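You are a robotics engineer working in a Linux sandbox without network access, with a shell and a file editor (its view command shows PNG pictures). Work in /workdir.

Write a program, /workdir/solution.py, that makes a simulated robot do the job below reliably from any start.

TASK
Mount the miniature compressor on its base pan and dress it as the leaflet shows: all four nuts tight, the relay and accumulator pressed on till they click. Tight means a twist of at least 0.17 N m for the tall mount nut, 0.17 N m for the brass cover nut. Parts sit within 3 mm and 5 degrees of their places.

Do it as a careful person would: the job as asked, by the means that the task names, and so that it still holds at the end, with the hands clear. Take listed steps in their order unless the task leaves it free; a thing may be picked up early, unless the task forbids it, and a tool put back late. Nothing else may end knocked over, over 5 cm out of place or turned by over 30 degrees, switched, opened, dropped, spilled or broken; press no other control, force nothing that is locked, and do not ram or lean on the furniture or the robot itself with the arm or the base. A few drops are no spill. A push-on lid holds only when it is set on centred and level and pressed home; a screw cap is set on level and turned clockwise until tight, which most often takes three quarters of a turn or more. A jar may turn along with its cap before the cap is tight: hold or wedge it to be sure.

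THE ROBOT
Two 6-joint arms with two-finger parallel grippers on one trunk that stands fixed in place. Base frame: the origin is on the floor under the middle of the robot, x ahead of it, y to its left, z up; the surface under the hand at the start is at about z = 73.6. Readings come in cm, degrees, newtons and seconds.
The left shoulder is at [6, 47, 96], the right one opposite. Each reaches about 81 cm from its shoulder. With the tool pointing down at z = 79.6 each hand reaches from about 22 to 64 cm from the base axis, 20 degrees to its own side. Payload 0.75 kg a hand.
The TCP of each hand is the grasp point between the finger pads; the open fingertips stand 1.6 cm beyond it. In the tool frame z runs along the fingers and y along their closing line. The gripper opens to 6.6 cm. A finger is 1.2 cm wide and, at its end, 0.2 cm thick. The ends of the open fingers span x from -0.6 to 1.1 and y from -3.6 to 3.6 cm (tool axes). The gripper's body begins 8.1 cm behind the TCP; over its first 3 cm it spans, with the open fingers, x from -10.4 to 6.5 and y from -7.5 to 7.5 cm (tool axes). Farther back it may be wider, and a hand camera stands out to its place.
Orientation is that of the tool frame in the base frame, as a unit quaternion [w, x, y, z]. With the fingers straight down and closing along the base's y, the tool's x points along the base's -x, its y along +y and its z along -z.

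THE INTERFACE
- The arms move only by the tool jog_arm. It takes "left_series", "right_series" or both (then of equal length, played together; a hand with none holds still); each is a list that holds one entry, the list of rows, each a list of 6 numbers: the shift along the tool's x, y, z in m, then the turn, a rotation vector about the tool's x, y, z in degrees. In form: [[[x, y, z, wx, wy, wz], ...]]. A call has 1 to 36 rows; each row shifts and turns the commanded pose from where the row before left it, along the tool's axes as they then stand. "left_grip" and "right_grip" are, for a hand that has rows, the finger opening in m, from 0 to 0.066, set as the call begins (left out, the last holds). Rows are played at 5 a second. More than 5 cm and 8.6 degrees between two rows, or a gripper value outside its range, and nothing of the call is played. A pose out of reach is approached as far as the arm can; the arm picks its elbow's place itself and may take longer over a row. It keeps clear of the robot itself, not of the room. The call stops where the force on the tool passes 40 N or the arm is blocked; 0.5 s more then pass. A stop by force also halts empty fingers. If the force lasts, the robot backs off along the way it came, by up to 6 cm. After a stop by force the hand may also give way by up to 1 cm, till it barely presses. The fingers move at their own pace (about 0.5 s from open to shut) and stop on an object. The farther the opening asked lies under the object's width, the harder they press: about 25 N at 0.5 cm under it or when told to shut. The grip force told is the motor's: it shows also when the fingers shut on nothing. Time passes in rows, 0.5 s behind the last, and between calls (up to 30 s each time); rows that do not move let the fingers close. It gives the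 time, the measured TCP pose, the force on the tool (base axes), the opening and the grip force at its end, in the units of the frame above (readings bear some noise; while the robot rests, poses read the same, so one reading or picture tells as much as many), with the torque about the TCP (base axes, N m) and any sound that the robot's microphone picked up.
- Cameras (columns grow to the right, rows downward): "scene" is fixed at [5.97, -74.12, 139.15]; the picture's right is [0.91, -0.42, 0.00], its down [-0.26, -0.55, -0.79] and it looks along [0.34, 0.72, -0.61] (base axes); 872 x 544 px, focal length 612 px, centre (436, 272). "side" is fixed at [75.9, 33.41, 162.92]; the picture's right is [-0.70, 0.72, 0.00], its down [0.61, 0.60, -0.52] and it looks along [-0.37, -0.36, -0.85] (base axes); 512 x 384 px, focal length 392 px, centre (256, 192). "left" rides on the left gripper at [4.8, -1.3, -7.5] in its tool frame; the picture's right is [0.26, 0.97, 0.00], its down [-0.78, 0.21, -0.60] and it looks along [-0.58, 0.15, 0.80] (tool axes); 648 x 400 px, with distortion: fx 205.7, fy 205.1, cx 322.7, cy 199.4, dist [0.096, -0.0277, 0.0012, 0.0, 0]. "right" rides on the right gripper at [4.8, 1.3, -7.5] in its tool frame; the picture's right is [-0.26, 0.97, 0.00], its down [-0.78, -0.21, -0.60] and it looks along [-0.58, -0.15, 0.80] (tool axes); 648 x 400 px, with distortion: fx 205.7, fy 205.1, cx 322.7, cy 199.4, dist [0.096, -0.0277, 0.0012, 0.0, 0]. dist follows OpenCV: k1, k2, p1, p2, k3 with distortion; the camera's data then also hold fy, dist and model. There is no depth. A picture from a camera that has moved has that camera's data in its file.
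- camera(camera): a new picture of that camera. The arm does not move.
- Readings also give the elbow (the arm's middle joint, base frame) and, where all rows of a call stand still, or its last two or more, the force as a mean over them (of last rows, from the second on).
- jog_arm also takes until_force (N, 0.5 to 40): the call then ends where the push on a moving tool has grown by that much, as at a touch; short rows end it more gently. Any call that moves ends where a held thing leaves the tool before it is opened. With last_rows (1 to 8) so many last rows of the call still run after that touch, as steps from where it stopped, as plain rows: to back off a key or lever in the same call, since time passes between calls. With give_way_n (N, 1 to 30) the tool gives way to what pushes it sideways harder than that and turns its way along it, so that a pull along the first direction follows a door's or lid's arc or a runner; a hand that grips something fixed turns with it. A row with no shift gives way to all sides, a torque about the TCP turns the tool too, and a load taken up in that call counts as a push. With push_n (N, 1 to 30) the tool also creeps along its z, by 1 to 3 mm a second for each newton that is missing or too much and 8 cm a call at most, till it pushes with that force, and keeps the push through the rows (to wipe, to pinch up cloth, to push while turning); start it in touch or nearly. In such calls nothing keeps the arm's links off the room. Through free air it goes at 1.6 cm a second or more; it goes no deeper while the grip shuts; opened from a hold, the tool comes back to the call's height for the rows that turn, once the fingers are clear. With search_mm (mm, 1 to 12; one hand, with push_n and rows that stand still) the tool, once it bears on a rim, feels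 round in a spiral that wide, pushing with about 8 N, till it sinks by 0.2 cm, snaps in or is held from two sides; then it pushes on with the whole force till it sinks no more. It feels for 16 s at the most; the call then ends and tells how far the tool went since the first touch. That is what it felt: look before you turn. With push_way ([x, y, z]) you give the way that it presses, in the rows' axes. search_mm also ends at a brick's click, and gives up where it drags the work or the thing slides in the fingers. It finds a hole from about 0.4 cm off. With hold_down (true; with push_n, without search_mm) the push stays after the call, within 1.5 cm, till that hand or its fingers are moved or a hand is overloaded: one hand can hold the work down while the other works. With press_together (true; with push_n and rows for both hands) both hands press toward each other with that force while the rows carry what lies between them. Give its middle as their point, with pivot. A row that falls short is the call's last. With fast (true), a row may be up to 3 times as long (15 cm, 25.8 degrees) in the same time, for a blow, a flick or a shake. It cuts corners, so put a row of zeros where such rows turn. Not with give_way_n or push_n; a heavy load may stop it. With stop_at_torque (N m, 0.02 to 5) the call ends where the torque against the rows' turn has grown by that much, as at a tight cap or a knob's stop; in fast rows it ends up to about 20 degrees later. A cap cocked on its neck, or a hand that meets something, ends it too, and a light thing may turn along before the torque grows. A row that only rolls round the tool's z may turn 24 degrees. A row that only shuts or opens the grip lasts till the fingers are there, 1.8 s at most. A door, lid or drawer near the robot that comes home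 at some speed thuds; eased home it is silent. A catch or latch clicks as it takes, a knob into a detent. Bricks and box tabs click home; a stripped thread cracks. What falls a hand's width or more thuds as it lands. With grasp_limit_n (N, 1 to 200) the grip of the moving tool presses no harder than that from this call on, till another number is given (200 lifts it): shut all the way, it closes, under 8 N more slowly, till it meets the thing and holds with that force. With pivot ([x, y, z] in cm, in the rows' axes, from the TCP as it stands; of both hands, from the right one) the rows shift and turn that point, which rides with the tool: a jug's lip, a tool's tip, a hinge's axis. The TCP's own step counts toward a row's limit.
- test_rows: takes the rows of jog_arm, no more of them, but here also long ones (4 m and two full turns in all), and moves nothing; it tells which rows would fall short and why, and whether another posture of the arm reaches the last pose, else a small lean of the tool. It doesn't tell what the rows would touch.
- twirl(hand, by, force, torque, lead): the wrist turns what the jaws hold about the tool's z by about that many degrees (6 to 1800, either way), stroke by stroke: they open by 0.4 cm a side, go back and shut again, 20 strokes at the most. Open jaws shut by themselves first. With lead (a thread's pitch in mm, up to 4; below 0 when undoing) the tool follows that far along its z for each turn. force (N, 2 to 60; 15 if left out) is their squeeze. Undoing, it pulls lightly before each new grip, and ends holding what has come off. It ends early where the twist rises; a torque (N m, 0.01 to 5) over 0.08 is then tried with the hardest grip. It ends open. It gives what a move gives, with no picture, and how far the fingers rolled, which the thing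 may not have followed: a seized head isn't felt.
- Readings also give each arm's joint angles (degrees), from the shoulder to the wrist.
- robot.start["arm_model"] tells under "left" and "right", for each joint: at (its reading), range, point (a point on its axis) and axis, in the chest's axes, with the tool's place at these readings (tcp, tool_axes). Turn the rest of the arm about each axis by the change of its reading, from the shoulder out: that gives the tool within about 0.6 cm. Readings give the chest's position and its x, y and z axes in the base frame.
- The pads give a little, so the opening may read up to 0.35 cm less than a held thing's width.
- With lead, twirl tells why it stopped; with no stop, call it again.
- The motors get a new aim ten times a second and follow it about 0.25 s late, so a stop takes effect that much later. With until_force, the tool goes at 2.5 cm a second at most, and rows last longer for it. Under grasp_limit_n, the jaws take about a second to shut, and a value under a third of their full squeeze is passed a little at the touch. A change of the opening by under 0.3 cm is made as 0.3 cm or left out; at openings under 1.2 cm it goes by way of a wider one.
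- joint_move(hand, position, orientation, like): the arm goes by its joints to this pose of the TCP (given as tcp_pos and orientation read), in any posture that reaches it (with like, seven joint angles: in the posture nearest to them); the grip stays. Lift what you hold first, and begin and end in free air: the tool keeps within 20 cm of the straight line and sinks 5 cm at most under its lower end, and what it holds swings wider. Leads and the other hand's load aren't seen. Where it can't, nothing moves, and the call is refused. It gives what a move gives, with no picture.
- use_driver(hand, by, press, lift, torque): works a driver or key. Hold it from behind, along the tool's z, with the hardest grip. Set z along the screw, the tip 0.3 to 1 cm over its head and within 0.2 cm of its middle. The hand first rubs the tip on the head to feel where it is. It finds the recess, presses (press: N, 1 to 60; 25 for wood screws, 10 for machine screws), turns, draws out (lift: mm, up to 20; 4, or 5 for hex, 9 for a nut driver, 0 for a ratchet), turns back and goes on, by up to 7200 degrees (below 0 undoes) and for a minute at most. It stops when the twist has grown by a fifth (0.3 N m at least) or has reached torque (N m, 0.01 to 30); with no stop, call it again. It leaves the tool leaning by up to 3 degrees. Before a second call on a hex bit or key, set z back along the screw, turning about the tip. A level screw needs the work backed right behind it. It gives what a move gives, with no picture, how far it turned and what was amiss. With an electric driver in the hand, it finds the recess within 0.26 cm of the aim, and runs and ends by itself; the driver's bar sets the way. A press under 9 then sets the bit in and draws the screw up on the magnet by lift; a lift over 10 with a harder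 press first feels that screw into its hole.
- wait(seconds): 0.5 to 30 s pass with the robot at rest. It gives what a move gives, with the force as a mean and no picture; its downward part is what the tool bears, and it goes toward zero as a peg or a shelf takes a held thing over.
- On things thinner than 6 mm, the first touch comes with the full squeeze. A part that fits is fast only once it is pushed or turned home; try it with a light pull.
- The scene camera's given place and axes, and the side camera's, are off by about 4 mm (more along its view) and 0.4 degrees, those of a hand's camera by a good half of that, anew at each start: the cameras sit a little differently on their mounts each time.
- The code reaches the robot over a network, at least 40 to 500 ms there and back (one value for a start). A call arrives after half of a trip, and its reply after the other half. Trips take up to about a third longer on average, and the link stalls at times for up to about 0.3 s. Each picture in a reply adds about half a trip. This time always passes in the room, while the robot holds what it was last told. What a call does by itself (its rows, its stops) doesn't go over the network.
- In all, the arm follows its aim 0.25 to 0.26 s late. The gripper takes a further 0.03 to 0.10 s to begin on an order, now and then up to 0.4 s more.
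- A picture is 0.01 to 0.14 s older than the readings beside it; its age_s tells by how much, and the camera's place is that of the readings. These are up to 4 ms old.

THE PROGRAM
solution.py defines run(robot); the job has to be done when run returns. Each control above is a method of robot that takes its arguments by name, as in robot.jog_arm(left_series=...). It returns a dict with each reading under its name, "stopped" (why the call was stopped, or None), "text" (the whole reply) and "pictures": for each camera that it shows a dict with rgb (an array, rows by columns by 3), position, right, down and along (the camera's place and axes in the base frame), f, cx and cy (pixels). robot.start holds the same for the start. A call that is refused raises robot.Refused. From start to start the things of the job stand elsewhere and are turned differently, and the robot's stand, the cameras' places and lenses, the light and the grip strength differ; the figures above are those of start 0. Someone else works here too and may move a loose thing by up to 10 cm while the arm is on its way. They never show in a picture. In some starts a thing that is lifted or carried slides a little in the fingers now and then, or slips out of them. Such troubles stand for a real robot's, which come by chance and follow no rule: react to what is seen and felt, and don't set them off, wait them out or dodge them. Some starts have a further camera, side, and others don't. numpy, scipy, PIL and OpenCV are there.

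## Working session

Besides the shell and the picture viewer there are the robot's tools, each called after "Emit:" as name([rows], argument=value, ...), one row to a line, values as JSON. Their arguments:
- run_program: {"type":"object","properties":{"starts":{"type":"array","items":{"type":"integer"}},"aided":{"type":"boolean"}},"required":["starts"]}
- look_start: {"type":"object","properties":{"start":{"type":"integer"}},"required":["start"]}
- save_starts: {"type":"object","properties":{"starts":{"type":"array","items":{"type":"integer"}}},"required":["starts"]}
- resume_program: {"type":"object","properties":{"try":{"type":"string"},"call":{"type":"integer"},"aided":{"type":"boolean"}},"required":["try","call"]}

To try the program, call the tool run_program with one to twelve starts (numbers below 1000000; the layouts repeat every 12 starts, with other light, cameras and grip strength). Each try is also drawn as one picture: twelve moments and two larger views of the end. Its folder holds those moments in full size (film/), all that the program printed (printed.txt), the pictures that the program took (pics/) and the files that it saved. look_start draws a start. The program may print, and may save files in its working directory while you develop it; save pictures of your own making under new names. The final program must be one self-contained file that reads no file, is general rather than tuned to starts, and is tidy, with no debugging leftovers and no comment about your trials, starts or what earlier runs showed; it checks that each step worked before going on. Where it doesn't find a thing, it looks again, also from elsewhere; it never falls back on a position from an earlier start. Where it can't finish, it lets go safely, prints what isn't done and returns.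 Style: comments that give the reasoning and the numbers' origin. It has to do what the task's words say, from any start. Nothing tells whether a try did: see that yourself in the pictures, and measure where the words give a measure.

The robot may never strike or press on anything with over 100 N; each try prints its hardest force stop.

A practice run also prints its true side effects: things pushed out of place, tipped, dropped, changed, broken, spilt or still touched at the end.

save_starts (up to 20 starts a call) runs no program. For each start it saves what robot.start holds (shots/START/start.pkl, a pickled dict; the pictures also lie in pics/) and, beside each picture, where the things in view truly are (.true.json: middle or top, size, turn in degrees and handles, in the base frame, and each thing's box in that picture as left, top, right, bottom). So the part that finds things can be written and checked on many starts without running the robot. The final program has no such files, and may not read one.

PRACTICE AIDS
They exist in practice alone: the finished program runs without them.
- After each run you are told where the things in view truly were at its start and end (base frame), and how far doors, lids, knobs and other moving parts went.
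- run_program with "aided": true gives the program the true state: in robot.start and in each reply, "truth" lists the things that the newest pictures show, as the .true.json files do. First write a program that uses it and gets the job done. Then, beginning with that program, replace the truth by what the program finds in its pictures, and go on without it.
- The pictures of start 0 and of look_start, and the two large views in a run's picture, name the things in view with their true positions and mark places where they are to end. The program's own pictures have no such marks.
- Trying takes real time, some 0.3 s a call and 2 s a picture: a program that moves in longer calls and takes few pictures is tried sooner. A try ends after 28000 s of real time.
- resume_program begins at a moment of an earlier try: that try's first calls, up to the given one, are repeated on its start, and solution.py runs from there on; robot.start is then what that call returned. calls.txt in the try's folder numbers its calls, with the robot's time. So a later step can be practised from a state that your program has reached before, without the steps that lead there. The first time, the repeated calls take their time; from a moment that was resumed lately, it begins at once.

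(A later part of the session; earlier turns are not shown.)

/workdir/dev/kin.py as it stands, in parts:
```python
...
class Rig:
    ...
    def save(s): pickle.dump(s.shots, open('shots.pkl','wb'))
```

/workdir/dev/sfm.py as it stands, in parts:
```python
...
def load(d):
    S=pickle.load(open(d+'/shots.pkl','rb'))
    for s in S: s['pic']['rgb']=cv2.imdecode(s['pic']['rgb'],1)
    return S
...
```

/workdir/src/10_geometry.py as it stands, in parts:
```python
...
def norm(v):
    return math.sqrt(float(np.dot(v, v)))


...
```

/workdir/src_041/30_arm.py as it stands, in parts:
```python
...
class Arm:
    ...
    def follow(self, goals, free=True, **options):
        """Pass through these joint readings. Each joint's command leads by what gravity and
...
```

View /tmp/o88.png

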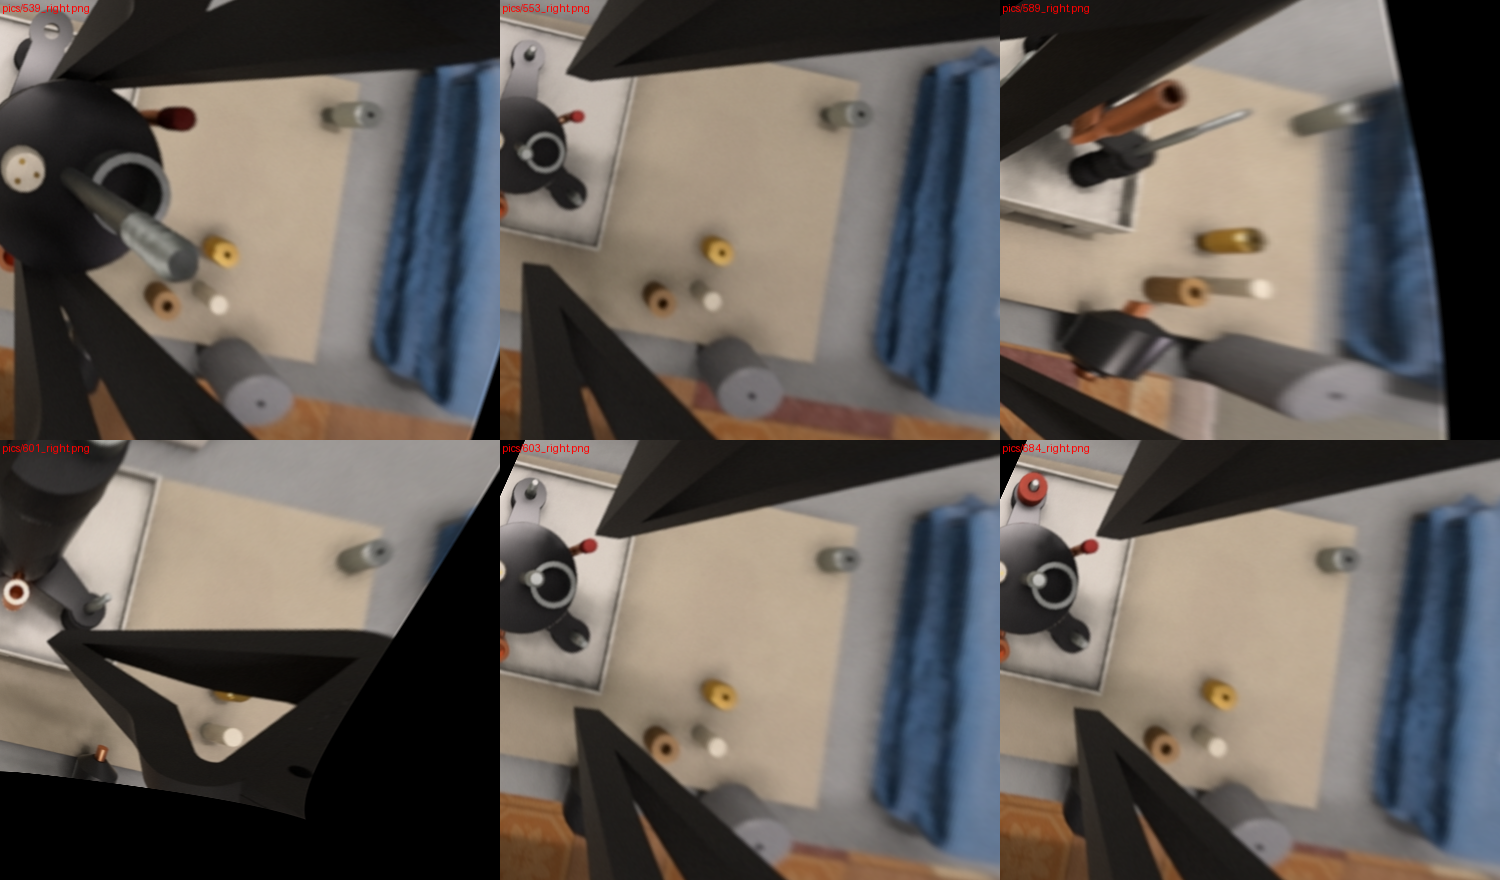

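Emit:
run_program(starts=[96,97,98,99,100,101,102,103,104,105,106,107])

```text
start 96: the program ran to its end; ended at 3229 s after 1609 calls; force stops 0; side effects: none; picture: runs/045_start96/film.png
truly, at the start (base frame, cm): miniature compressor middle [51.0, -28.6, 81.3], turned -88.0 degrees; black rubber mount middle [30.2, 25.6, 76.4], turned -34.0 degrees; red rubber bush middle [43.9, 14.4, 76.3], turned 11.0 degrees; black rubber mount middle [58.2, 29.5, 76.4], turned -3.0 degrees; red rubber bush middle [49.7, 14.7, 76.3], turned 34.0 degrees; black rubber mount middle [52.4, 26.2, 76.4], turned -98.0 degrees; red rubber bush middle [30.9, 3.9, 76.3], turned -71.0 degrees; overload protector middle [42.5, -41.7, 75.4], turned -10.0 degrees; round terminal cover middle [32.5, -15.8, 77.0], turned -72.0 degrees; tall mount nut middle [36.7, 18.5, 76.8], turned -179.0 degrees; tall mount nut middle [41.9, 33.1, 75.9], turned 16.0 degrees; tall mount nut middle [60.8, 22.0, 75.8], turned -89.0 degrees; suction accumulator middle [34.0, -39.7, 77.1], turned 59.0 degrees; blue start relay middle [58.1, 14.9, 76.5], turned -127.0 degrees; brass cover nut middle [29.5, -26.8, 75.7], turned 106.0 degrees; base pan middle [49.0, -2.6, 78.3], turned -88.0 degrees
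truly, at the end (base frame, cm): miniature compressor middle [44.3, -8.2, 84.3], turned -92.0 degrees; black rubber mount middle [39.6, -1.8, 77.6], turned -159.0 degrees; red rubber bush middle [39.6, -1.8, 79.6], turned -15.0 degrees; black rubber mount middle [39.1, -14.2, 77.6], turned 12.0 degrees; red rubber bush middle [39.2, -14.3, 79.6], turned 58.0 degrees; black rubber mount middle [50.1, -8.3, 77.6], turned -152.0 degrees; red rubber bush middle [50.2, -8.3, 79.6], turned -105.0 degrees; overload protector middle [43.0, -9.6, 87.3], turned 114.0 degrees; round terminal cover middle [43.1, -8.1, 87.8], turned -80.0 degrees; tall mount nut middle [39.2, -14.2, 81.7], turned -150.0 degrees; tall mount nut middle [50.2, -8.3, 81.7], turned 49.0 degrees; tall mount nut middle [39.6, -1.7, 81.7], turned 148.0 degrees; suction accumulator middle [37.8, -8.0, 85.0], turned 123.0 degrees; blue start relay middle [43.1, -6.7, 87.3], turned -153.0 degrees; brass cover nut middle [43.0, -8.1, 90.1], turned -112.0 degrees; folded work shirt middle [49.6, -61.5, 77.5], turned -87.0 degrees
Step 1 of 15: the rubber mount is in place.
Step 2 of 15: the rubber mount is in place.
Step 3 of 15: the rubber mount is in place.
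Step 4 of 15: the compressor is in place.
Step 5 of 15: the red bush is in place.
Step 6 of 15: the red bush is in place.
Step 7 of 15: the red bush is in place.
Step 8 of 15: the tall nut is in place.
Step 9 of 15: the tall nut is in place.
Step 10 of 15: the tall nut is in place.
Step 11 of 15: the accumulator is in place.
Step 12 of 15: the protector is in place.
Step 13 of 15: the relay is in place.
Step 14 of 15: the cover is in place.
Step 15 of 15: the brass nut is in place.
The compressor is mounted and dressed.

start 97: the program ran to its end; ended at 5267 s after 2442 calls; force stops 0; side effects: none; picture: runs/045_start97/film.png
truly, at the start (base frame, cm): miniature compressor middle [66.5, -24.5, 80.2], turned -79.0 degrees; black rubber mount middle [56.8, 25.2, 75.3], turned -173.0 degrees; red rubber bush middle [39.7, 26.7, 75.2], turned 148.0 degrees; black rubber mount middle [57.5, 16.5, 75.3], turned 96.0 degrees; red rubber bush middle [48.1, 33.0, 75.2], turned -131.0 degrees; black rubber mount middle [63.8, 18.4, 75.3], turned -166.0 degrees; red rubber bush middle [65.3, 24.5, 75.2], turned 41.0 degrees; overload protector middle [43.1, -25.0, 74.5], turned 82.0 degrees; round terminal cover middle [50.4, -35.8, 75.9], turned 159.0 degrees; tall mount nut middle [53.4, 35.7, 74.8], turned -14.0 degrees; tall mount nut middle [64.1, 32.9, 75.7], turned -28.0 degrees; tall mount nut middle [49.4, 20.8, 75.7], turned 90.0 degrees; suction accumulator middle [44.8, -7.0, 76.0], turned 0.0 degrees; blue start relay middle [36.8, 16.2, 74.6], turned 117.0 degrees; brass cover nut middle [41.8, -15.6, 74.3], turned -165.0 degrees; short return bend middle [61.8, 54.2, 76.3], turned -79.0 degrees
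truly, at the end (base frame, cm): miniature compressor middle [45.6, 11.1, 83.2], turned -84.0 degrees; black rubber mount middle [41.4, 4.4, 76.5], turned -159.0 degrees; red rubber bush middle [41.4, 4.3, 78.5], turned 67.0 degrees; black rubber mount middle [51.4, 11.7, 76.5], turned 81.0 degrees; red rubber bush middle [51.4, 11.8, 78.5], turned -121.0 degrees; black rubber mount middle [40.0, 16.7, 76.5], turned 139.0 degrees; red rubber bush middle [39.9, 16.7, 78.5], turned -24.0 degrees; overload protector middle [44.5, 9.5, 86.2], turned 34.0 degrees; round terminal cover middle [44.3, 11.0, 86.7], turned -13.0 degrees; tall mount nut middle [41.3, 4.4, 80.6], turned 106.0 degrees; tall mount nut middle [40.0, 16.8, 80.6], turned 70.0 degrees; tall mount nut middle [51.4, 11.8, 80.6], turned 174.0 degrees; suction accumulator middle [39.2, 10.4, 83.9], turned -125.0 degrees; blue start relay middle [44.2, 12.4, 86.3], turned -102.0 degrees; brass cover nut middle [44.3, 11.0, 89.0], turned -60.0 degrees; short return bend middle [61.8, 54.2, 76.3], turned -79.0 degrees
Step 1 of 15: the rubber mount is in place.
Step 2 of 15: the rubber mount is in place.
Step 3 of 15: the rubber mount is in place.
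Step 4 of 15: the compressor is in place.
Trying again, as the pan could not be drawn into reach.
Step 5 of 15: the red bush is in place.
Step 6 of 15: the red bush is in place.
Step 7 of 15: the red bush is in place.
Step 8 of 15: the tall nut is in place.
Step 9 of 15: the tall nut is in place.
Step 10 of 15: the tall nut is in place.
Step 11 of 15: the accumulator is in place.
Step 12 of 15: the protector is in place.
Step 13 of 15: the relay is in place.
Step 14 of 15: the cover is in place.
Step 15 of 15: the brass nut is in place.
The compressor is mounted and dressed.

start 98: the program ran to its end; ended at 3697 s after 1871 calls; force stops 0; side effects: none; picture: runs/045_start98/film.png
truly, at the start (base frame, cm): miniature compressor middle [60.1, -33.5, 81.1], turned 107.0 degrees; black rubber mount middle [36.3, 8.9, 75.8], turned 174.0 degrees; red rubber bush middle [36.6, 25.6, 76.1], turned -62.0 degrees; black rubber mount middle [58.8, 18.5, 76.2], turned -67.0 degrees; red rubber bush middle [50.3, 20.4, 76.1], turned 87.0 degrees; black rubber mount middle [47.7, 12.0, 76.2], turned 124.0 degrees; red rubber bush middle [43.4, 9.2, 76.1], turned 20.0 degrees; overload protector middle [38.9, -32.0, 75.4], turned -85.0 degrees; round terminal cover middle [47.5, -37.5, 76.8], turned 97.0 degrees; tall mount nut middle [65.1, 30.6, 75.7], turned 3.0 degrees; tall mount nut middle [52.7, 12.2, 76.6], turned -56.0 degrees; tall mount nut middle [59.7, 10.8, 76.6], turned 105.0 degrees; suction accumulator middle [45.0, -31.4, 76.9], turned 88.0 degrees; blue start relay middle [45.0, 32.9, 75.5], turned -18.0 degrees; brass cover nut middle [45.6, -19.9, 76.1], turned 38.0 degrees; base pan middle [57.9, -6.1, 78.2], turned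 -83.0 degrees
truly, at the end (base frame, cm): miniature compressor middle [47.2, -14.4, 84.1], turned -86.0 degrees; black rubber mount middle [53.1, -13.9, 77.4], turned -160.0 degrees; red rubber bush middle [42.9, -21.0, 79.4], turned -45.0 degrees; black rubber mount middle [42.9, -21.1, 77.4], turned -175.0 degrees; red rubber bush middle [41.8, -8.6, 79.4], turned 141.0 degrees; black rubber mount middle [41.8, -8.6, 77.4], turned 47.0 degrees; red rubber bush middle [53.0, -13.9, 79.4], turned -69.0 degrees; overload protector middle [46.0, -15.9, 87.1], turned -27.0 degrees; round terminal cover middle [45.9, -14.4, 87.6], turned -159.0 degrees; tall mount nut middle [53.1, -13.9, 81.5], turned 85.0 degrees; tall mount nut middle [42.8, -21.0, 81.5], turned 36.0 degrees; tall mount nut middle [41.8, -8.6, 81.5], turned -131.0 degrees; suction accumulator middle [40.7, -14.9, 84.8], turned 117.0 degrees; blue start relay middle [45.8, -13.0, 87.2], turned 160.0 degrees; brass cover nut middle [45.9, -14.5, 89.9], turned 179.0 degrees; short return bend middle [62.3, 54.6, 77.1], turned -83.0 degrees
Step 1 of 15: the rubber mount is in place.
Step 2 of 15: the rubber mount is in place.
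Step 3 of 15: the rubber mount is in place.
Step 4 of 15: the compressor is in place.
Step 5 of 15: the red bush is in place.
Step 6 of 15: the red bush is in place.
Step 7 of 15: the red bush is in place.
Step 8 of 15: the tall nut is in place.
Step 9 of 15: the tall nut is in place.
Step 10 of 15: the tall nut is in place.
Step 11 of 15: the accumulator is in place.
Step 12 of 15: the protector is in place.
Trying again, as the relay does not sit in its place.
Step 13 of 15: the relay is in place.
Step 14 of 15: the cover is in place.
Trying again, as the brass nut does not take the thread.
Trying again, as the brass nut has slid in the fingers.
Step 15 of 15: the brass nut is in place.
The compressor is mounted and dressed.

start 99: the program ran to its end; ended at 4193 s after 2024 calls; force stops 0; side effects: none; picture: runs/045_start99/film.png
truly, at the start (base frame, cm): miniature compressor middle [69.2, -36.8, 81.3], turned -81.0 degrees; black rubber mount middle [39.2, 6.7, 76.3], turned 12.0 degrees; red rubber bush middle [64.9, 20.8, 75.8], turned -120.0 degrees; black rubber mount middle [64.3, 28.8, 75.9], turned 26.0 degrees; red rubber bush middle [56.4, 29.8, 75.7], turned 6.0 degrees; black rubber mount middle [50.5, 23.6, 76.3], turned -147.0 degrees; red rubber bush middle [50.0, 15.8, 76.2], turned -161.0 degrees; overload protector middle [55.9, -43.2, 76.4], turned 159.0 degrees; round terminal cover middle [38.6, -22.2, 76.7], turned 119.0 degrees; tall mount nut middle [36.3, 11.6, 76.7], turned 79.0 degrees; tall mount nut middle [38.5, 25.8, 76.7], turned -38.0 degrees; tall mount nut middle [43.2, 14.0, 76.7], turned 173.0 degrees; suction accumulator middle [42.7, -50.6, 76.1], turned -86.0 degrees; blue start relay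 middle [33.1, 23.1, 75.6], turned -38.0 degrees; brass cover nut middle [38.1, -29.0, 75.3], turned -77.0 degrees; beige kit board middle [52.7, -8.3, 75.7], turned -84.0 degrees
truly, at the end (base frame, cm): miniature compressor middle [47.8, -14.3, 84.3], turned -85.0 degrees; black rubber mount middle [53.6, -13.8, 77.5], turned -41.0 degrees; red rubber bush middle [42.2, -8.6, 79.5], turned 169.0 degrees; black rubber mount middle [43.4, -21.1, 77.5], turned -172.0 degrees; red rubber bush middle [43.5, -21.0, 79.5], turned -158.0 degrees; black rubber mount middle [42.2, -8.6, 77.5], turned -175.0 degrees; red rubber bush middle [53.6, -13.8, 79.5], turned 142.0 degrees; overload protector middle [46.7, -15.8, 87.2], turned -114.0 degrees; round terminal cover middle [46.6, -14.3, 87.7], turned 143.0 degrees; tall mount nut middle [43.4, -21.0, 81.6], turned 167.0 degrees; tall mount nut middle [53.6, -13.8, 81.6], turned 63.0 degrees; tall mount nut middle [42.2, -8.6, 81.6], turned -69.0 degrees; suction accumulator middle [41.3, -14.9, 85.0], turned -51.0 degrees; blue start relay middle [46.4, -12.9, 87.3], turned -76.0 degrees; brass cover nut middle [46.5, -14.4, 90.0], turned 82.0 degrees; short return bend middle [61.2, 54.3, 77.3], turned -84.0 degrees
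Step 1 of 15: the rubber mount is in place.
Step 2 of 15: the rubber mount is in place.
Step 3 of 15: the rubber mount is in place.
Step 4 of 15: the compressor is in place.
Step 5 of 15: the red bush is in place.
Step 6 of 15: the red bush is in place.
Trying again, as the red bush is not where it was.
Step 7 of 15: the red bush is in place.
Step 8 of 15: the tall nut is in place.
Step 9 of 15: the tall nut is in place.
Step 10 of 15: the tall nut is in place.
Step 11 of 15: the accumulator is in place.
Step 12 of 15: the protector is in place.
Step 13 of 15: the relay is in place.
Step 14 of 15: the cover is in place.
Step 15 of 15: the brass nut is in place.
The compressor is mounted and dressed.

start 100: the program ran to its end; ended at 2870 s after 1443 calls; force stops 0; side effects: none; picture: runs/045_start100/film.png
truly, at the start (base frame, cm): miniature compressor middle [46.7, -39.8, 81.5], turned -103.0 degrees; black rubber mount middle [35.5, 2.9, 76.3], turned 4.0 degrees; red rubber bush middle [38.8, 11.8, 76.5], turned 148.0 degrees; black rubber mount middle [58.1, 2.1, 76.6], turned -6.0 degrees; red rubber bush middle [44.4, 21.7, 76.5], turned -146.0 degrees; black rubber mount middle [58.3, 18.2, 76.6], turned -54.0 degrees; red rubber bush middle [62.4, 6.8, 76.5], turned -81.0 degrees; overload protector middle [33.0, -34.7, 76.7], turned -167.0 degrees; round terminal cover middle [25.2, -37.5, 76.9], turned -169.0 degrees; tall mount nut middle [51.1, 10.4, 77.0], turned -115.0 degrees; tall mount nut middle [64.4, 17.6, 77.0], turned -81.0 degrees; tall mount nut middle [39.2, -4.5, 77.0], turned 156.0 degrees; suction accumulator middle [28.5, -22.9, 76.9], turned 165.0 degrees; blue start relay middle [42.6, 16.9, 76.8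], turned -129.0 degrees; brass cover nut middle [37.2, -36.1, 76.5], turned 166.0 degrees; beige kit board middle [47.2, -14.8, 76.0], turned -103.0 degrees
truly, at the end (base frame, cm): miniature compressor middle [50.1, -16.5, 84.5], turned -108.0 degrees; black rubber mount middle [47.5, -9.0, 77.8], turned -124.0 degrees; red rubber bush middle [47.5, -9.0, 79.8], turned 33.0 degrees; black rubber mount middle [55.7, -18.3, 77.8], turned 5.0 degrees; red rubber bush middle [43.5, -20.8, 79.8], turned 174.0 degrees; black rubber mount middle [43.5, -20.8, 77.8], turned -88.0 degrees; red rubber bush middle [55.7, -18.4, 79.8], turned -65.0 degrees; overload protector middle [48.4, -17.5, 87.5], turned -112.0 degrees; round terminal cover middle [48.9, -16.1, 88.0], turned -55.0 degrees; tall mount nut middle [47.5, -9.0, 81.9], turned 16.0 degrees; tall mount nut middle [55.7, -18.3, 81.9], turned -1.0 degrees; tall mount nut middle [43.5, -20.8, 81.9], turned -70.0 degrees; suction accumulator middle [43.9, -14.5, 85.2], turned 121.0 degrees; blue start relay middle [49.3, -14.7, 87.6], turned -128.0 degrees; brass cover nut middle [48.8, -16.1, 90.3], turned -10.0 degrees; folded work shirt middle [36.7, -71.3, 77.8], turned -102.0 degrees
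Step 1 of 15: the rubber mount is in place.
Step 2 of 15: the rubber mount is in place.
Step 3 of 15: the rubber mount is in place.
Step 4 of 15: the compressor is in place.
Step 5 of 15: the red bush is in place.
Step 6 of 15: the red bush is in place.
Step 7 of 15: the red bush is in place.
Step 8 of 15: the tall nut is in place.
Step 9 of 15: the tall nut is in place.
Step 10 of 15: the tall nut is in place.
Step 11 of 15: the accumulator is in place.
Step 12 of 15: the protector is in place.
Step 13 of 15: the relay is in place.
Step 14 of 15: the cover is in place.
Step 15 of 15: the brass nut is in place.
The compressor is mounted and dressed.

start 101: the program ran to its end; ended at 7124 s after 3360 calls; force stops 2, the hardest at 40 N; side effects: mount nut on the floor; picture: runs/045_start101/film.png
truly, at the start (base frame, cm): miniature compressor middle [64.3, -24.2, 80.7], turned -79.0 degrees; black rubber mount middle [37.0, 32.8, 75.5], turned -130.0 degrees; red rubber bush middle [55.6, 36.6, 75.2], turned -99.0 degrees; black rubber mount middle [58.9, 20.2, 75.7], turned 125.0 degrees; red rubber bush middle [43.8, 29.0, 75.6], turned 154.0 degrees; black rubber mount middle [47.2, 35.6, 75.3], turned -65.0 degrees; red rubber bush middle [43.6, 11.9, 75.6], turned -89.0 degrees; overload protector middle [52.1, -19.0, 75.8], turned -135.0 degrees; round terminal cover middle [46.1, -12.9, 76.3], turned -82.0 degrees; tall mount nut middle [44.4, 22.7, 76.1], turned -106.0 degrees; tall mount nut middle [59.1, 31.3, 76.1], turned -172.0 degrees; tall mount nut middle [34.4, 26.2, 76.1], turned 155.0 degrees; suction accumulator middle [50.4, -38.1, 76.4], turned 84.0 degrees; blue start relay middle [37.4, 10.3, 75.9], turned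 153.0 degrees; brass cover nut middle [38.1, -1.5, 75.1], turned 99.0 degrees; base pan middle [58.0, 1.1, 77.7], turned -79.0 degrees
truly, at the end (base frame, cm): miniature compressor middle [44.2, 10.1, 83.7], turned -80.0 degrees; black rubber mount middle [38.3, 15.5, 76.9], turned 55.0 degrees; red rubber bush middle [40.3, 3.2, 78.9], turned -173.0 degrees; black rubber mount middle [49.9, 11.1, 76.9], turned 32.0 degrees; red rubber bush middle [49.9, 11.1, 78.9], turned 176.0 degrees; black rubber mount middle [40.4, 3.2, 76.9], turned 136.0 degrees; red rubber bush middle [38.2, 15.4, 78.9], turned -82.0 degrees; overload protector middle [47.2, -27.1, 75.8], turned -132.0 degrees; round terminal cover middle [69.7, -30.2, 76.3], turned -141.0 degrees; tall mount nut middle [38.2, 15.5, 81.0], turned 29.0 degrees; tall mount nut middle [40.3, 3.2, 81.0], turned -68.0 degrees; tall mount nut middle [51.0, 42.4, 1.2], turned 76.0 degrees; suction accumulator middle [50.3, -38.1, 76.4], turned 80.0 degrees; blue start relay middle [50.0, 43.7, 75.0], turned 179.0 degrees; brass cover nut middle [48.1, -31.4, 75.6], turned 71.0 degrees; short return bend middle [59.2, 54.5, 76.7], turned -79.0 degrees
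Trying again, as the brass nut is not where it was.
Step 1 of 15: the rubber mount is in place.
Step 2 of 15: the rubber mount is in place.
Trying again, as the rubber mount is not in the fingers.
Step 3 of 15: the rubber mount is in place.
Step 4 of 15: the compressor is in place.
Trying again, as the tall nut is not in the fingers.
Step 5 of 15: the red bush is in place.
Step 6 of 15: the red bush is in place.
Step 7 of 15: the red bush is in place.
Step 8 of 15: the tall nut is in place.
Step 9 of 15: the tall nut is in place.
Trying again, as no loose tall nut was found.
Trying again, as no loose tall nut was found.
Trying again, as no loose tall nut was found.
Trying again, as no loose tall nut was found.
Trying again, as no loose tall nut was found.
Stopped, as no loose tall nut was found.
Not mounted: tall nut, accumulator, protector, relay, cover, brass nut.

start 102: the program ran to its end; ended at 3438 s after 1743 calls; force stops 0; side effects: none; picture: runs/045_start102/film.png
truly, at the start (base frame, cm): miniature compressor middle [49.3, -35.7, 80.3], turned -94.0 degrees; black rubber mount middle [32.8, 26.3, 74.9], turned -141.0 degrees; red rubber bush middle [48.6, 26.6, 74.7], turned 175.0 degrees; black rubber mount middle [32.3, 20.5, 74.9], turned 32.0 degrees; red rubber bush middle [38.2, 20.5, 75.2], turned 135.0 degrees; black rubber mount middle [55.9, 6.9, 75.3], turned 140.0 degrees; red rubber bush middle [54.4, 19.1, 75.2], turned 150.0 degrees; overload protector middle [45.6, -23.9, 75.4], turned -148.0 degrees; round terminal cover middle [27.9, -39.4, 75.7], turned -97.0 degrees; tall mount nut middle [64.5, 14.3, 74.8], turned 87.0 degrees; tall mount nut middle [61.7, 19.6, 75.7], turned 70.0 degrees; tall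 mount nut middle [34.9, 14.1, 75.7], turned 126.0 degrees; suction accumulator middle [34.3, -24.9, 76.0], turned 68.0 degrees; blue start relay middle [38.6, -3.6, 75.5], turned -3.0 degrees; brass cover nut middle [38.6, -35.3, 75.2], turned -24.0 degrees; beige kit board middle [45.9, -10.9, 74.7], turned -94.0 degrees
truly, at the end (base frame, cm): miniature compressor middle [47.1, -10.6, 83.3], turned -104.0 degrees; black rubber mount middle [40.8, -15.3, 76.5], turned 150.0 degrees; red rubber bush middle [40.9, -15.2, 78.5], turned 76.0 degrees; black rubber mount middle [44.0, -3.3, 76.5], turned -146.0 degrees; red rubber bush middle [44.0, -3.2, 78.5], turned -169.0 degrees; black rubber mount middle [52.9, -11.9, 76.5], turned 53.0 degrees; red rubber bush middle [52.9, -11.9, 78.5], turned 91.0 degrees; round terminal cover middle [45.9, -10.3, 86.7], turned 27.0 degrees; tall mount nut middle [44.0, -3.2, 80.6], turned -135.0 degrees; tall mount nut middle [52.9, -11.9, 80.6], turned -160.0 degrees; tall mount nut middle [40.9, -15.3, 80.6], turned -129.0 degrees; suction accumulator middle [40.8, -9.0, 84.0], turned 80.0 degrees; brass cover nut middle [45.9, -10.2, 89.0], turned 122.0 degrees; folded work shirt middle [44.4, -68.3, 76.5], turned -93.0 degrees; folded work shirt middle [46.2, -67.9, 74.5], turned -96.0 degrees
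Step 1 of 15: the rubber mount is in place.
Step 2 of 15: the rubber mount is in place.
Step 3 of 15: the rubber mount is in place.
Step 4 of 15: the compressor is in place.
Step 5 of 15: the red bush is in place.
Step 6 of 15: the red bush is in place.
Step 7 of 15: the red bush is in place.
Step 8 of 15: the tall nut is in place.
Step 9 of 15: the tall nut is in place.
Step 10 of 15: the tall nut is in place.
Step 11 of 15: the accumulator is in place.
Step 12 of 15: the protector is in place.
Step 13 of 15: the relay is in place.
Step 14 of 15: the cover is in place.
Step 15 of 15: the brass nut is in place.
The compressor is mounted and dressed.

start 103: the program ran to its end; ended at 2774 s after 1381 calls; force stops 0; side effects: none; picture: runs/045_start103/film.png
truly, at the start (base frame, cm): miniature compressor middle [41.6, -39.4, 81.1], turned -96.0 degrees; black rubber mount middle [42.7, 4.0, 76.2], turned 0.0 degrees; red rubber bush middle [50.5, 14.3, 76.1], turned -109.0 degrees; black rubber mount middle [48.6, 23.5, 75.8], turned -47.0 degrees; red rubber bush middle [43.5, 19.0, 76.1], turned 150.0 degrees; black rubber mount middle [35.4, 6.5, 75.9], turned -133.0 degrees; red rubber bush middle [56.0, 2.6, 76.1], turned -103.0 degrees; overload protector middle [22.6, -36.1, 75.4], turned 17.0 degrees; round terminal cover middle [22.8, -44.9, 76.4], turned 163.0 degrees; tall mount nut middle [59.7, 16.0, 76.6], turned -11.0 degrees; tall mount nut middle [40.4, 13.8, 76.6], turned -144.0 degrees; tall mount nut middle [67.7, 13.5, 76.6], turned -30.0 degrees; suction accumulator middle [26.8, -16.0, 76.0], turned 177.0 degrees; blue start relay middle [47.8, 5.7, 76.4], turned 105.0 degrees; brass cover nut middle [31.4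, -7.6, 75.2], turned 174.0 degrees; beige kit board middle [46.1, -14.2, 75.6], turned -104.0 degrees
truly, at the end (base frame, cm): miniature compressor middle [50.1, -15.1, 84.1], turned -105.0 degrees; black rubber mount middle [55.8, -16.6, 77.4], turned 15.0 degrees; red rubber bush middle [46.9, -7.8, 79.4], turned 158.0 degrees; black rubber mount middle [43.8, -19.8, 77.4], turned 148.0 degrees; red rubber bush middle [43.7, -19.9, 79.4], turned 105.0 degrees; black rubber mount middle [46.9, -7.9, 77.4], turned 135.0 degrees; red rubber bush middle [55.7, -16.7, 79.4], turned 137.0 degrees; overload protector middle [48.5, -16.1, 87.1], turned -59.0 degrees; round terminal cover middle [48.9, -14.7, 87.6], turned -93.0 degrees; tall mount nut middle [47.0, -7.8, 81.5], turned 65.0 degrees; tall mount nut middle [43.8, -19.9, 81.5], turned -42.0 degrees; tall mount nut middle [55.8, -16.7, 81.5], turned -10.0 degrees; suction accumulator middle [43.8, -13.4, 84.8], turned -107.0 degrees; blue start relay middle [49.2, -13.3, 87.2], turned 109.0 degrees; brass cover nut middle [48.9, -14.7, 89.9], turned 0.0 degrees; folded work shirt middle [34.7, -70.5, 77.4], turned -103.0 degrees
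Step 1 of 15: the rubber mount is in place.
Step 2 of 15: the rubber mount is in place.
Step 3 of 15: the rubber mount is in place.
Step 4 of 15: the compressor is in place.
Step 5 of 15: the red bush is in place.
Step 6 of 15: the red bush is in place.
Step 7 of 15: the red bush is in place.
Step 8 of 15: the tall nut is in place.
Step 9 of 15: the tall nut is in place.
Step 10 of 15: the tall nut is in place.
Step 11 of 15: the accumulator is in place.
Step 12 of 15: the protector is in place.
Step 13 of 15: the relay is in place.
Step 14 of 15: the cover is in place.
Step 15 of 15: the brass nut is in place.
The compressor is mounted and dressed.

start 104: the program ran to its end; ended at 3820 s after 1779 calls; force stops 0; side effects: none; picture: runs/045_start104/film.png
truly, at the start (base frame, cm): miniature compressor middle [48.6, -29.1, 81.4], turned -97.0 degrees; black rubber mount middle [66.3, 30.1, 76.1], turned 42.0 degrees; red rubber bush middle [54.5, 16.9, 76.4], turned 105.0 degrees; black rubber mount middle [41.9, 21.4, 76.5], turned -113.0 degrees; red rubber bush middle [59.6, 15.3, 76.4], turned 56.0 degrees; black rubber mount middle [37.0, 28.7, 76.5], turned -89.0 degrees; red rubber bush middle [35.5, 9.8, 76.4], turned -4.0 degrees; overload protector middle [37.3, -31.0, 76.6], turned -101.0 degrees; round terminal cover middle [27.5, -33.4, 77.0], turned 18.0 degrees; tall mount nut middle [50.5, 32.9, 76.0], turned 100.0 degrees; tall mount nut middle [63.1, 21.1, 76.9], turned -174.0 degrees; tall mount nut middle [52.9, 24.2, 76.9], turned 154.0 degrees; suction accumulator middle [35.9, -1.4, 77.2], turned 64.0 degrees; blue start relay middle [32.1, 22.9, 75.7], turned -103.0 degrees; brass cover nut middle [29.4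, -9.1, 75.8], turned 86.0 degrees; beige kit board middle [46.3, -4.1, 75.8], turned -97.0 degrees
truly, at the end (base frame, cm): miniature compressor middle [45.7, -9.4, 84.4], turned -98.0 degrees; black rubber mount middle [39.8, -15.0, 77.7], turned 2.0 degrees; red rubber bush middle [41.5, -2.6, 79.7], turned 76.0 degrees; black rubber mount middle [51.3, -10.3, 77.7], turned 172.0 degrees; red rubber bush middle [39.8, -15.0, 79.7], turned 99.0 degrees; black rubber mount middle [41.5, -2.5, 77.7], turned 163.0 degrees; red rubber bush middle [51.4, -10.3, 79.7], turned 78.0 degrees; overload protector middle [44.1, -10.7, 87.4], turned -43.0 degrees; round terminal cover middle [44.3, -9.2, 87.9], turned 154.0 degrees; tall mount nut middle [51.4, -10.2, 81.8], turned 117.0 degrees; tall mount nut middle [41.6, -2.6, 81.8], turned -68.0 degrees; tall mount nut middle [39.8, -14.9, 81.8], turned -154.0 degrees; suction accumulator middle [39.2, -8.5, 85.1], turned -159.0 degrees; blue start relay middle [44.6, -7.8, 87.4], turned -84.0 degrees; brass cover nut middle [44.4, -9.2, 90.2], turned -158.0 degrees; folded work shirt middle [42.1, -61.4, 77.6], turned -96.0 degrees
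Step 1 of 15: the rubber mount is in place.
Step 2 of 15: the rubber mount is in place.
Step 3 of 15: the rubber mount is in place.
Step 4 of 15: the compressor is in place.
Step 5 of 15: the red bush is in place.
Step 6 of 15: the red bush is in place.
Step 7 of 15: the red bush is in place.
Step 8 of 15: the tall nut is in place.
Step 9 of 15: the tall nut is in place.
Step 10 of 15: the tall nut is in place.
Step 11 of 15: the accumulator is in place.
Step 12 of 15: the protector is in place.
Step 13 of 15: the relay is in place.
Step 14 of 15: the cover is in place.
Step 15 of 15: the brass nut is in place.
The compressor is mounted and dressed.

start 105: the program ran to its end; ended at 3381 s after 1575 calls; force stops 0; side effects: none; picture: runs/045_start105/film.png
truly, at the start (base frame, cm): miniature compressor middle [50.7, -22.5, 79.8], turned 97.0 degrees; black rubber mount middle [28.0, 20.8, 74.9], turned 111.0 degrees; red rubber bush middle [30.7, 14.3, 74.8], turned 41.0 degrees; black rubber mount middle [24.0, 36.5, 74.6], turned 179.0 degrees; red rubber bush middle [47.0, 37.1, 74.8], turned 11.0 degrees; black rubber mount middle [29.5, 32.9, 74.9], turned -90.0 degrees; red rubber bush middle [44.6, 28.8, 74.8], turned -155.0 degrees; overload protector middle [39.1, -14.2, 75.0], turned -145.0 degrees; round terminal cover middle [38.5, -29.9, 75.5], turned -161.0 degrees; tall mount nut middle [51.8, 32.3, 75.3], turned 178.0 degrees; tall mount nut middle [52.6, 20.7, 75.3], turned 29.0 degrees; tall mount nut middle [49.9, 26.8, 75.3], turned 9.0 degrees; suction accumulator middle [33.0, -20.5, 75.6], turned 85.0 degrees; blue start relay middle [34.6, 18.0, 75.0], turned 139.0 degrees; brass cover nut middle [29.8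, -0.6, 74.8], turned -137.0 degrees; beige kit board middle [43.2, 2.3, 74.2], turned -82.0 degrees
truly, at the end (base frame, cm): miniature compressor middle [38.9, -4.2, 82.8], turned -83.0 degrees; black rubber mount middle [44.8, -3.4, 76.1], turned -26.0 degrees; red rubber bush middle [44.7, -3.4, 78.1], turned 100.0 degrees; black rubber mount middle [34.7, -10.8, 76.1], turned -23.0 degrees; red rubber bush middle [34.7, -10.9, 78.1], turned -83.0 degrees; black rubber mount middle [33.2, 1.5, 76.1], turned 148.0 degrees; red rubber bush middle [33.3, 1.5, 78.1], turned 123.0 degrees; overload protector middle [37.8, -5.8, 85.9], turned -93.0 degrees; round terminal cover middle [37.5, -4.3, 86.3], turned -134.0 degrees; tall mount nut middle [44.7, -3.3, 80.2], turned 151.0 degrees; tall mount nut middle [34.8, -10.9, 80.2], turned 159.0 degrees; tall mount nut middle [33.2, 1.5, 80.2], turned 103.0 degrees; suction accumulator middle [32.4, -4.9, 83.5], turned 114.0 degrees; blue start relay middle [37.4, -2.8, 85.8], turned 52.0 degrees; brass cover nut middle [37.6, -4.3, 88.6], turned 45.0 degrees; short return bend middle [50.8, 57.7, 75.8], turned -82.0 degrees
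Step 1 of 15: the rubber mount is in place.
Step 2 of 15: the rubber mount is in place.
Step 3 of 15: the rubber mount is in place.
Step 4 of 15: the compressor is in place.
Step 5 of 15: the red bush is in place.
Step 6 of 15: the red bush is in place.
Trying again, as the left hand was stopped on its way.
Step 7 of 15: the red bush is in place.
Step 8 of 15: the tall nut is in place.
Step 9 of 15: the tall nut is in place.
Step 10 of 15: the tall nut is in place.
Step 11 of 15: the accumulator is in place.
Step 12 of 15: the protector is in place.
Step 13 of 15: the relay is in place.
Step 14 of 15: the cover is in place.
Trying again, as the brass nut has slid in the fingers.
Step 15 of 15: the brass nut is in place.
The compressor is mounted and dressed.

start 106: the program ran to its end; ended at 3938 s after 1778 calls; force stops 0; side effects: none; picture: runs/045_start106/film.png
truly, at the start (base frame, cm): miniature compressor middle [47.7, -27.0, 80.9], turned 173.0 degrees; black rubber mount middle [34.6, 5.5, 75.9], turned -178.0 degrees; red rubber bush middle [55.4, 14.6, 75.8], turned 13.0 degrees; black rubber mount middle [35.6, 16.8, 75.5], turned 38.0 degrees; red rubber bush middle [42.2, 32.8, 74.9], turned -19.0 degrees; black rubber mount middle [49.0, 31.0, 75.6], turned 20.0 degrees; red rubber bush middle [37.5, 27.5, 74.9], turned 85.0 degrees; overload protector middle [36.6, -8.1, 76.0], turned -8.0 degrees; round terminal cover middle [28.5, -28.4, 76.5], turned 54.0 degrees; tall mount nut middle [67.4, 22.8, 76.3], turned 72.0 degrees; tall mount nut middle [63.2, 26.8, 76.3], turned 84.0 degrees; tall mount nut middle [47.8, 20.7, 76.3], turned 31.0 degrees; suction accumulator middle [33.6, -16.7, 76.6], turned 44.0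 degrees; blue start relay middle [42.9, 16.1, 76.1], turned 68.0 degrees; brass cover nut middle [29.3, -7.2, 74.9], turned -143.0 degrees; beige kit board middle [46.7, -6.4, 75.3], turned -102.0 degrees
truly, at the end (base frame, cm): miniature compressor middle [47.1, -11.1, 83.9], turned -105.0 degrees; black rubber mount middle [52.9, -12.8, 77.1], turned 164.0 degrees; red rubber bush middle [52.8, -12.7, 79.1], turned 59.0 degrees; black rubber mount middle [44.1, -3.9, 77.1], turned 120.0 degrees; red rubber bush middle [40.7, -15.9, 79.1], turned -1.0 degrees; black rubber mount middle [40.7, -15.9, 77.1], turned -14.0 degrees; red rubber bush middle [44.0, -3.9, 79.1], turned -172.0 degrees; overload protector middle [45.5, -12.2, 86.8], turned -8.0 degrees; round terminal cover middle [45.9, -10.7, 87.3], turned 124.0 degrees; tall mount nut middle [44.0, -3.9, 81.2], turned -96.0 degrees; tall mount nut middle [52.8, -12.7, 81.2], turned -96.0 degrees; tall mount nut middle [40.8, -15.9, 81.2], turned -150.0 degrees; suction accumulator middle [40.8, -9.4, 84.6], turned 15.0 degrees; blue start relay middle [46.2, -9.4, 86.9], turned 58.0 degrees; brass cover nut middle [45.9, -10.8, 89.6], turned 24.0 degrees; folded work shirt middle [37.6, -63.2, 77.1], turned -101.0 degrees
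Trying again, as the accumulator is not in the fingers.
Step 1 of 15: the rubber mount is in place.
Step 2 of 15: the rubber mount is in place.
Step 3 of 15: the rubber mount is in place.
Step 4 of 15: the compressor is in place.
Step 5 of 15: the red bush is in place.
Step 6 of 15: the red bush is in place.
Step 7 of 15: the red bush is in place.
Step 8 of 15: the tall nut is in place.
Step 9 of 15: the tall nut is in place.
Step 10 of 15: the tall nut is in place.
Step 11 of 15: the accumulator is in place.
Step 12 of 15: the protector is in place.
Step 13 of 15: the relay is in place.
Step 14 of 15: the cover is in place.
Step 15 of 15: the brass nut is in place.
The compressor is mounted and dressed.

start 107: the program ran to its end; ended at 5841 s after 2820 calls; force stops 0; side effects: none; picture: runs/045_start107/film.png
truly, at the start (base frame, cm): miniature compressor middle [70.0, -27.9, 79.8], turned 6.0 degrees; black rubber mount middle [46.0, 15.2, 74.9], turned -9.0 degrees; red rubber bush middle [53.4, 21.9, 74.8], turned 70.0 degrees; black rubber mount middle [57.5, 37.3, 74.6], turned 27.0 degrees; red rubber bush middle [57.3, 31.5, 74.8], turned -77.0 degrees; black rubber mount middle [64.5, 39.4, 74.5], turned -153.0 degrees; red rubber bush middle [64.8, 28.9, 74.8], turned 31.0 degrees; overload protector middle [46.5, -5.9, 75.0], turned 122.0 degrees; round terminal cover middle [51.3, -33.0, 75.2], turned 29.0 degrees; tall mount nut middle [38.6, 15.0, 74.3], turned -75.0 degrees; tall mount nut middle [69.2, 35.8, 74.3], turned 102.0 degrees; tall mount nut middle [65.1, 21.5, 75.3], turned -175.0 degrees; suction accumulator middle [51.1, -21.8, 75.6], turned -45.0 degrees; blue start relay middle [56.0, 27.3, 75.0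], turned 25.0 degrees; brass cover nut middle [51.2, -14.5, 74.8], turned 167.0 degrees; short return bend middle [61.9, 55.8, 75.8], turned -76.0 degrees
truly, at the end (base frame, cm): miniature compressor middle [48.6, 15.2, 82.8], turned -85.0 degrees; black rubber mount middle [54.4, 15.7, 76.1], turned -100.0 degrees; red rubber bush middle [43.1, 20.9, 78.1], turned 79.0 degrees; black rubber mount middle [43.0, 20.9, 76.1], turned -160.0 degrees; red rubber bush middle [44.2, 8.5, 78.1], turned -112.0 degrees; black rubber mount middle [44.2, 8.5, 76.1], turned 126.0 degrees; red rubber bush middle [54.4, 15.7, 78.1], turned 167.0 degrees; overload protector middle [47.4, 13.7, 85.8], turned -134.0 degrees; round terminal cover middle [47.3, 15.0, 86.3], turned -50.0 degrees; tall mount nut middle [44.2, 8.5, 80.2], turned 32.0 degrees; tall mount nut middle [43.0, 20.9, 80.2], turned -140.0 degrees; tall mount nut middle [54.3, 15.7, 80.2], turned -15.0 degrees; suction accumulator middle [42.1, 14.6, 83.5], turned -95.0 degrees; blue start relay middle [47.2, 16.6, 85.8], turned -13.0 degrees; brass cover nut middle [47.3, 15.1, 88.6], turned -21.0 degrees; short return bend middle [61.9, 55.8, 75.8], turned -76.0 degrees
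Step 1 of 15: the rubber mount is in place.
Step 2 of 15: the rubber mount is in place.
Step 3 of 15: the rubber mount is in place.
Step 4 of 15: the compressor is in place.
Step 5 of 15: the red bush is in place.
Step 6 of 15: the red bush is in place.
Step 7 of 15: the red bush is in place.
Step 8 of 15: the tall nut is in place.
Step 9 of 15: the tall nut is in place.
Step 10 of 15: the tall nut is in place.
Step 11 of 15: the accumulator is in place.
Step 12 of 15: the protector is in place.
Step 13 of 15: the relay is in place.
Step 14 of 15: the cover is in place.
Step 15 of 15: the brass nut is in place.
The compressor is mounted and dressed.
```

View /workdir/runs/045_start101/film.png

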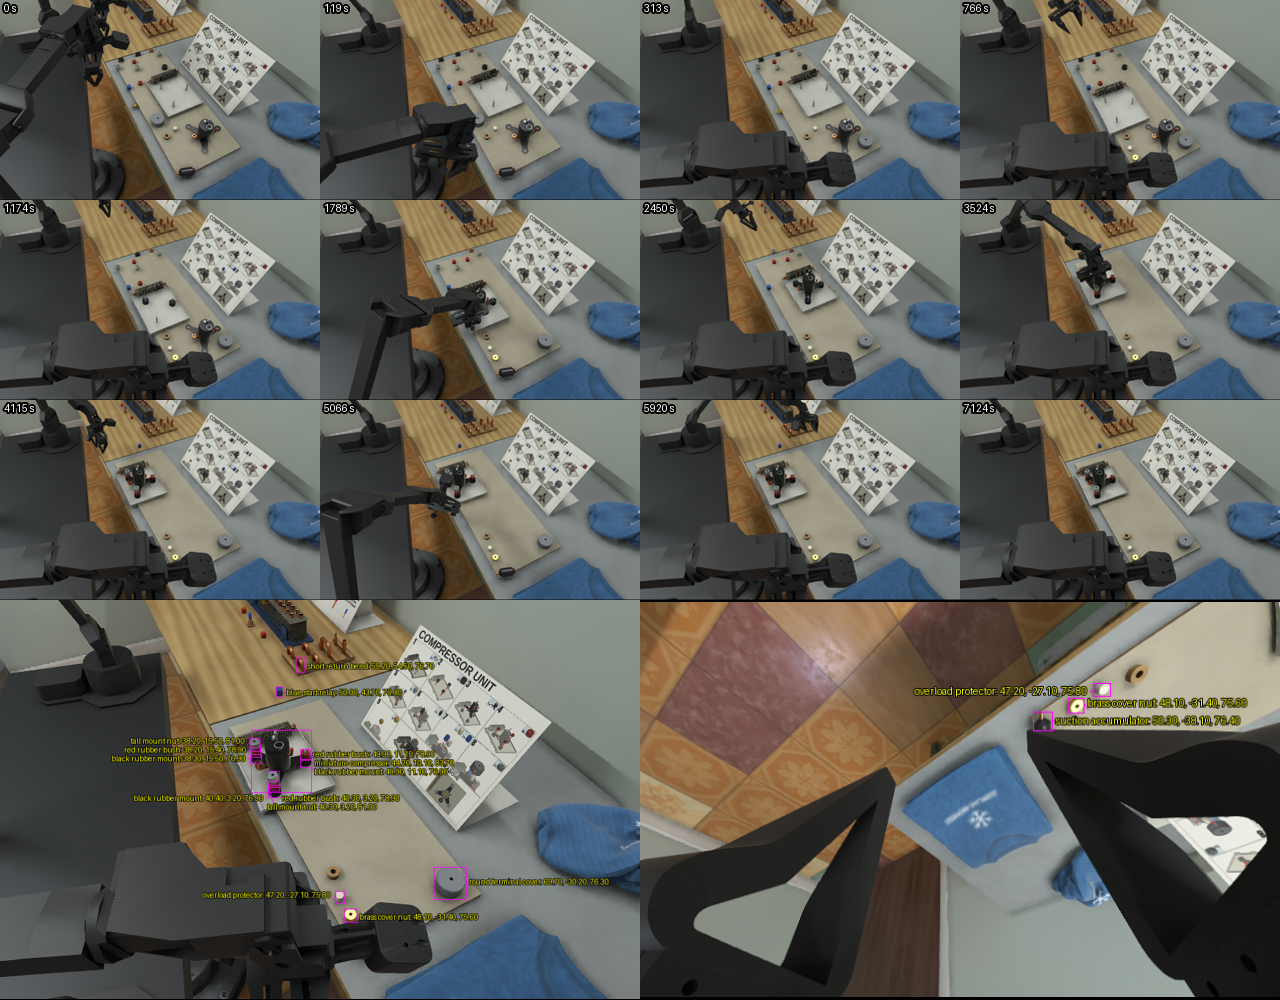

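```bash
cd /workdir/runs/045_start101 && grep -v -E "^[0-9]+ [0-9.]+ s (jog_arm|camera|joint_move)$" calls.txt | cut -c1-250; ls pics/*.png | wc -l
```

```text
1319
```

```bash
cd /workdir && cat > dev/follow.py <<'E'
import glob,os,json,sys,numpy as np,cv2
from PIL import Image,ImageDraw
run=sys.argv[1];P=np.array(eval(sys.argv[2]),float);a,b=int(sys.argv[3]),int(sys.argv[4]);D=float(sys.argv[5]) if len(sys.argv)>5 else 40
out=[]
for p in sorted(glob.glob('runs/%s/pics/*t.png'%run),key=lambda p:int(os.path.basename(p).split('_')[0])):
    n=int(os.path.basename(p).split('_')[0])
    if n<a or n>b: continue
    c=json.load(open(p[:-4]+'.json'))
    R=np.array([c['right'],c['down'],c['along']]);v=R@(P-c['position'])
    if v[2]<3: continue
    x,y=v[:2]/v[2];r2=x*x+y*y
    if r2>2.0: continue
    k=1+.096*r2-.0277*r2*r2
    u,w=c['cx']+c['f']*x*k,c['cy']+c['f']*y*k
    if 30<u<618 and 15<w<(300 if 270<u<380 else 170) and np.linalg.norm(v)<D: out.append((n,p,u,w,np.linalg.norm(v)))
print(len(out))
out=out[::1+len(out)//81]
W=Image.new('RGB',(160*10,160*((len(out)+9)//10)))
for i,(n,p,u,w,d) in enumerate(out):
    h=max(30,205*7/d)
    im=Image.open(p).convert('RGB').crop((u-h,w-h,u+h,w+h)).resize((160,160),Image.BICUBIC)
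    ImageDraw.Draw(im).text((2,2),str(n),fill=(255,0,0))
    W.paste(im,((i%10)*160,(i//10)*160))
W.save('/tmp/follow.png')
E
python3 dev/follow.py 045_start101 "51,42.4,75.2" 700 1500 33
```

```text
2
```

View /tmp/follow.png

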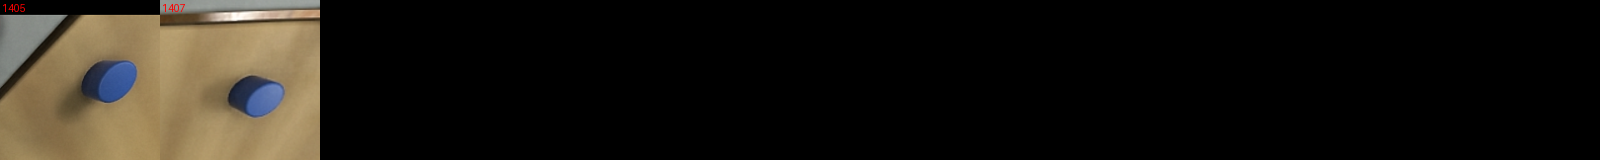

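```bash
cd /workdir/runs/045_start101 && python3 - <<'E'
import glob,os,json
from PIL import Image,ImageDraw
f=[]
for p in sorted(glob.glob('pics/*t.png'),key=lambda p:int(os.path.basename(p).split('_')[0])):
    n=int(os.path.basename(p).split('_')[0]);c=json.load(open(p[:-4]+'.json'))
    if 720<=n<=1460 and c['position'][2]<88.5: f.append((p,c['position']))
print(len(f))
f=f[:48]
W=Image.new('RGB',(324*6,200*((len(f)+5)//6)))
for i,(p,q) in enumerate(f):
    im=Image.open(p).convert('RGB').resize((324,200));ImageDraw.Draw(im).text((2,186),p[5:]+str(q),fill=(255,255,0))
    W.paste(im,((i%6)*324,(i//6)*200))
W.save('/tmp/m101.png')
E
```

```text
21
```

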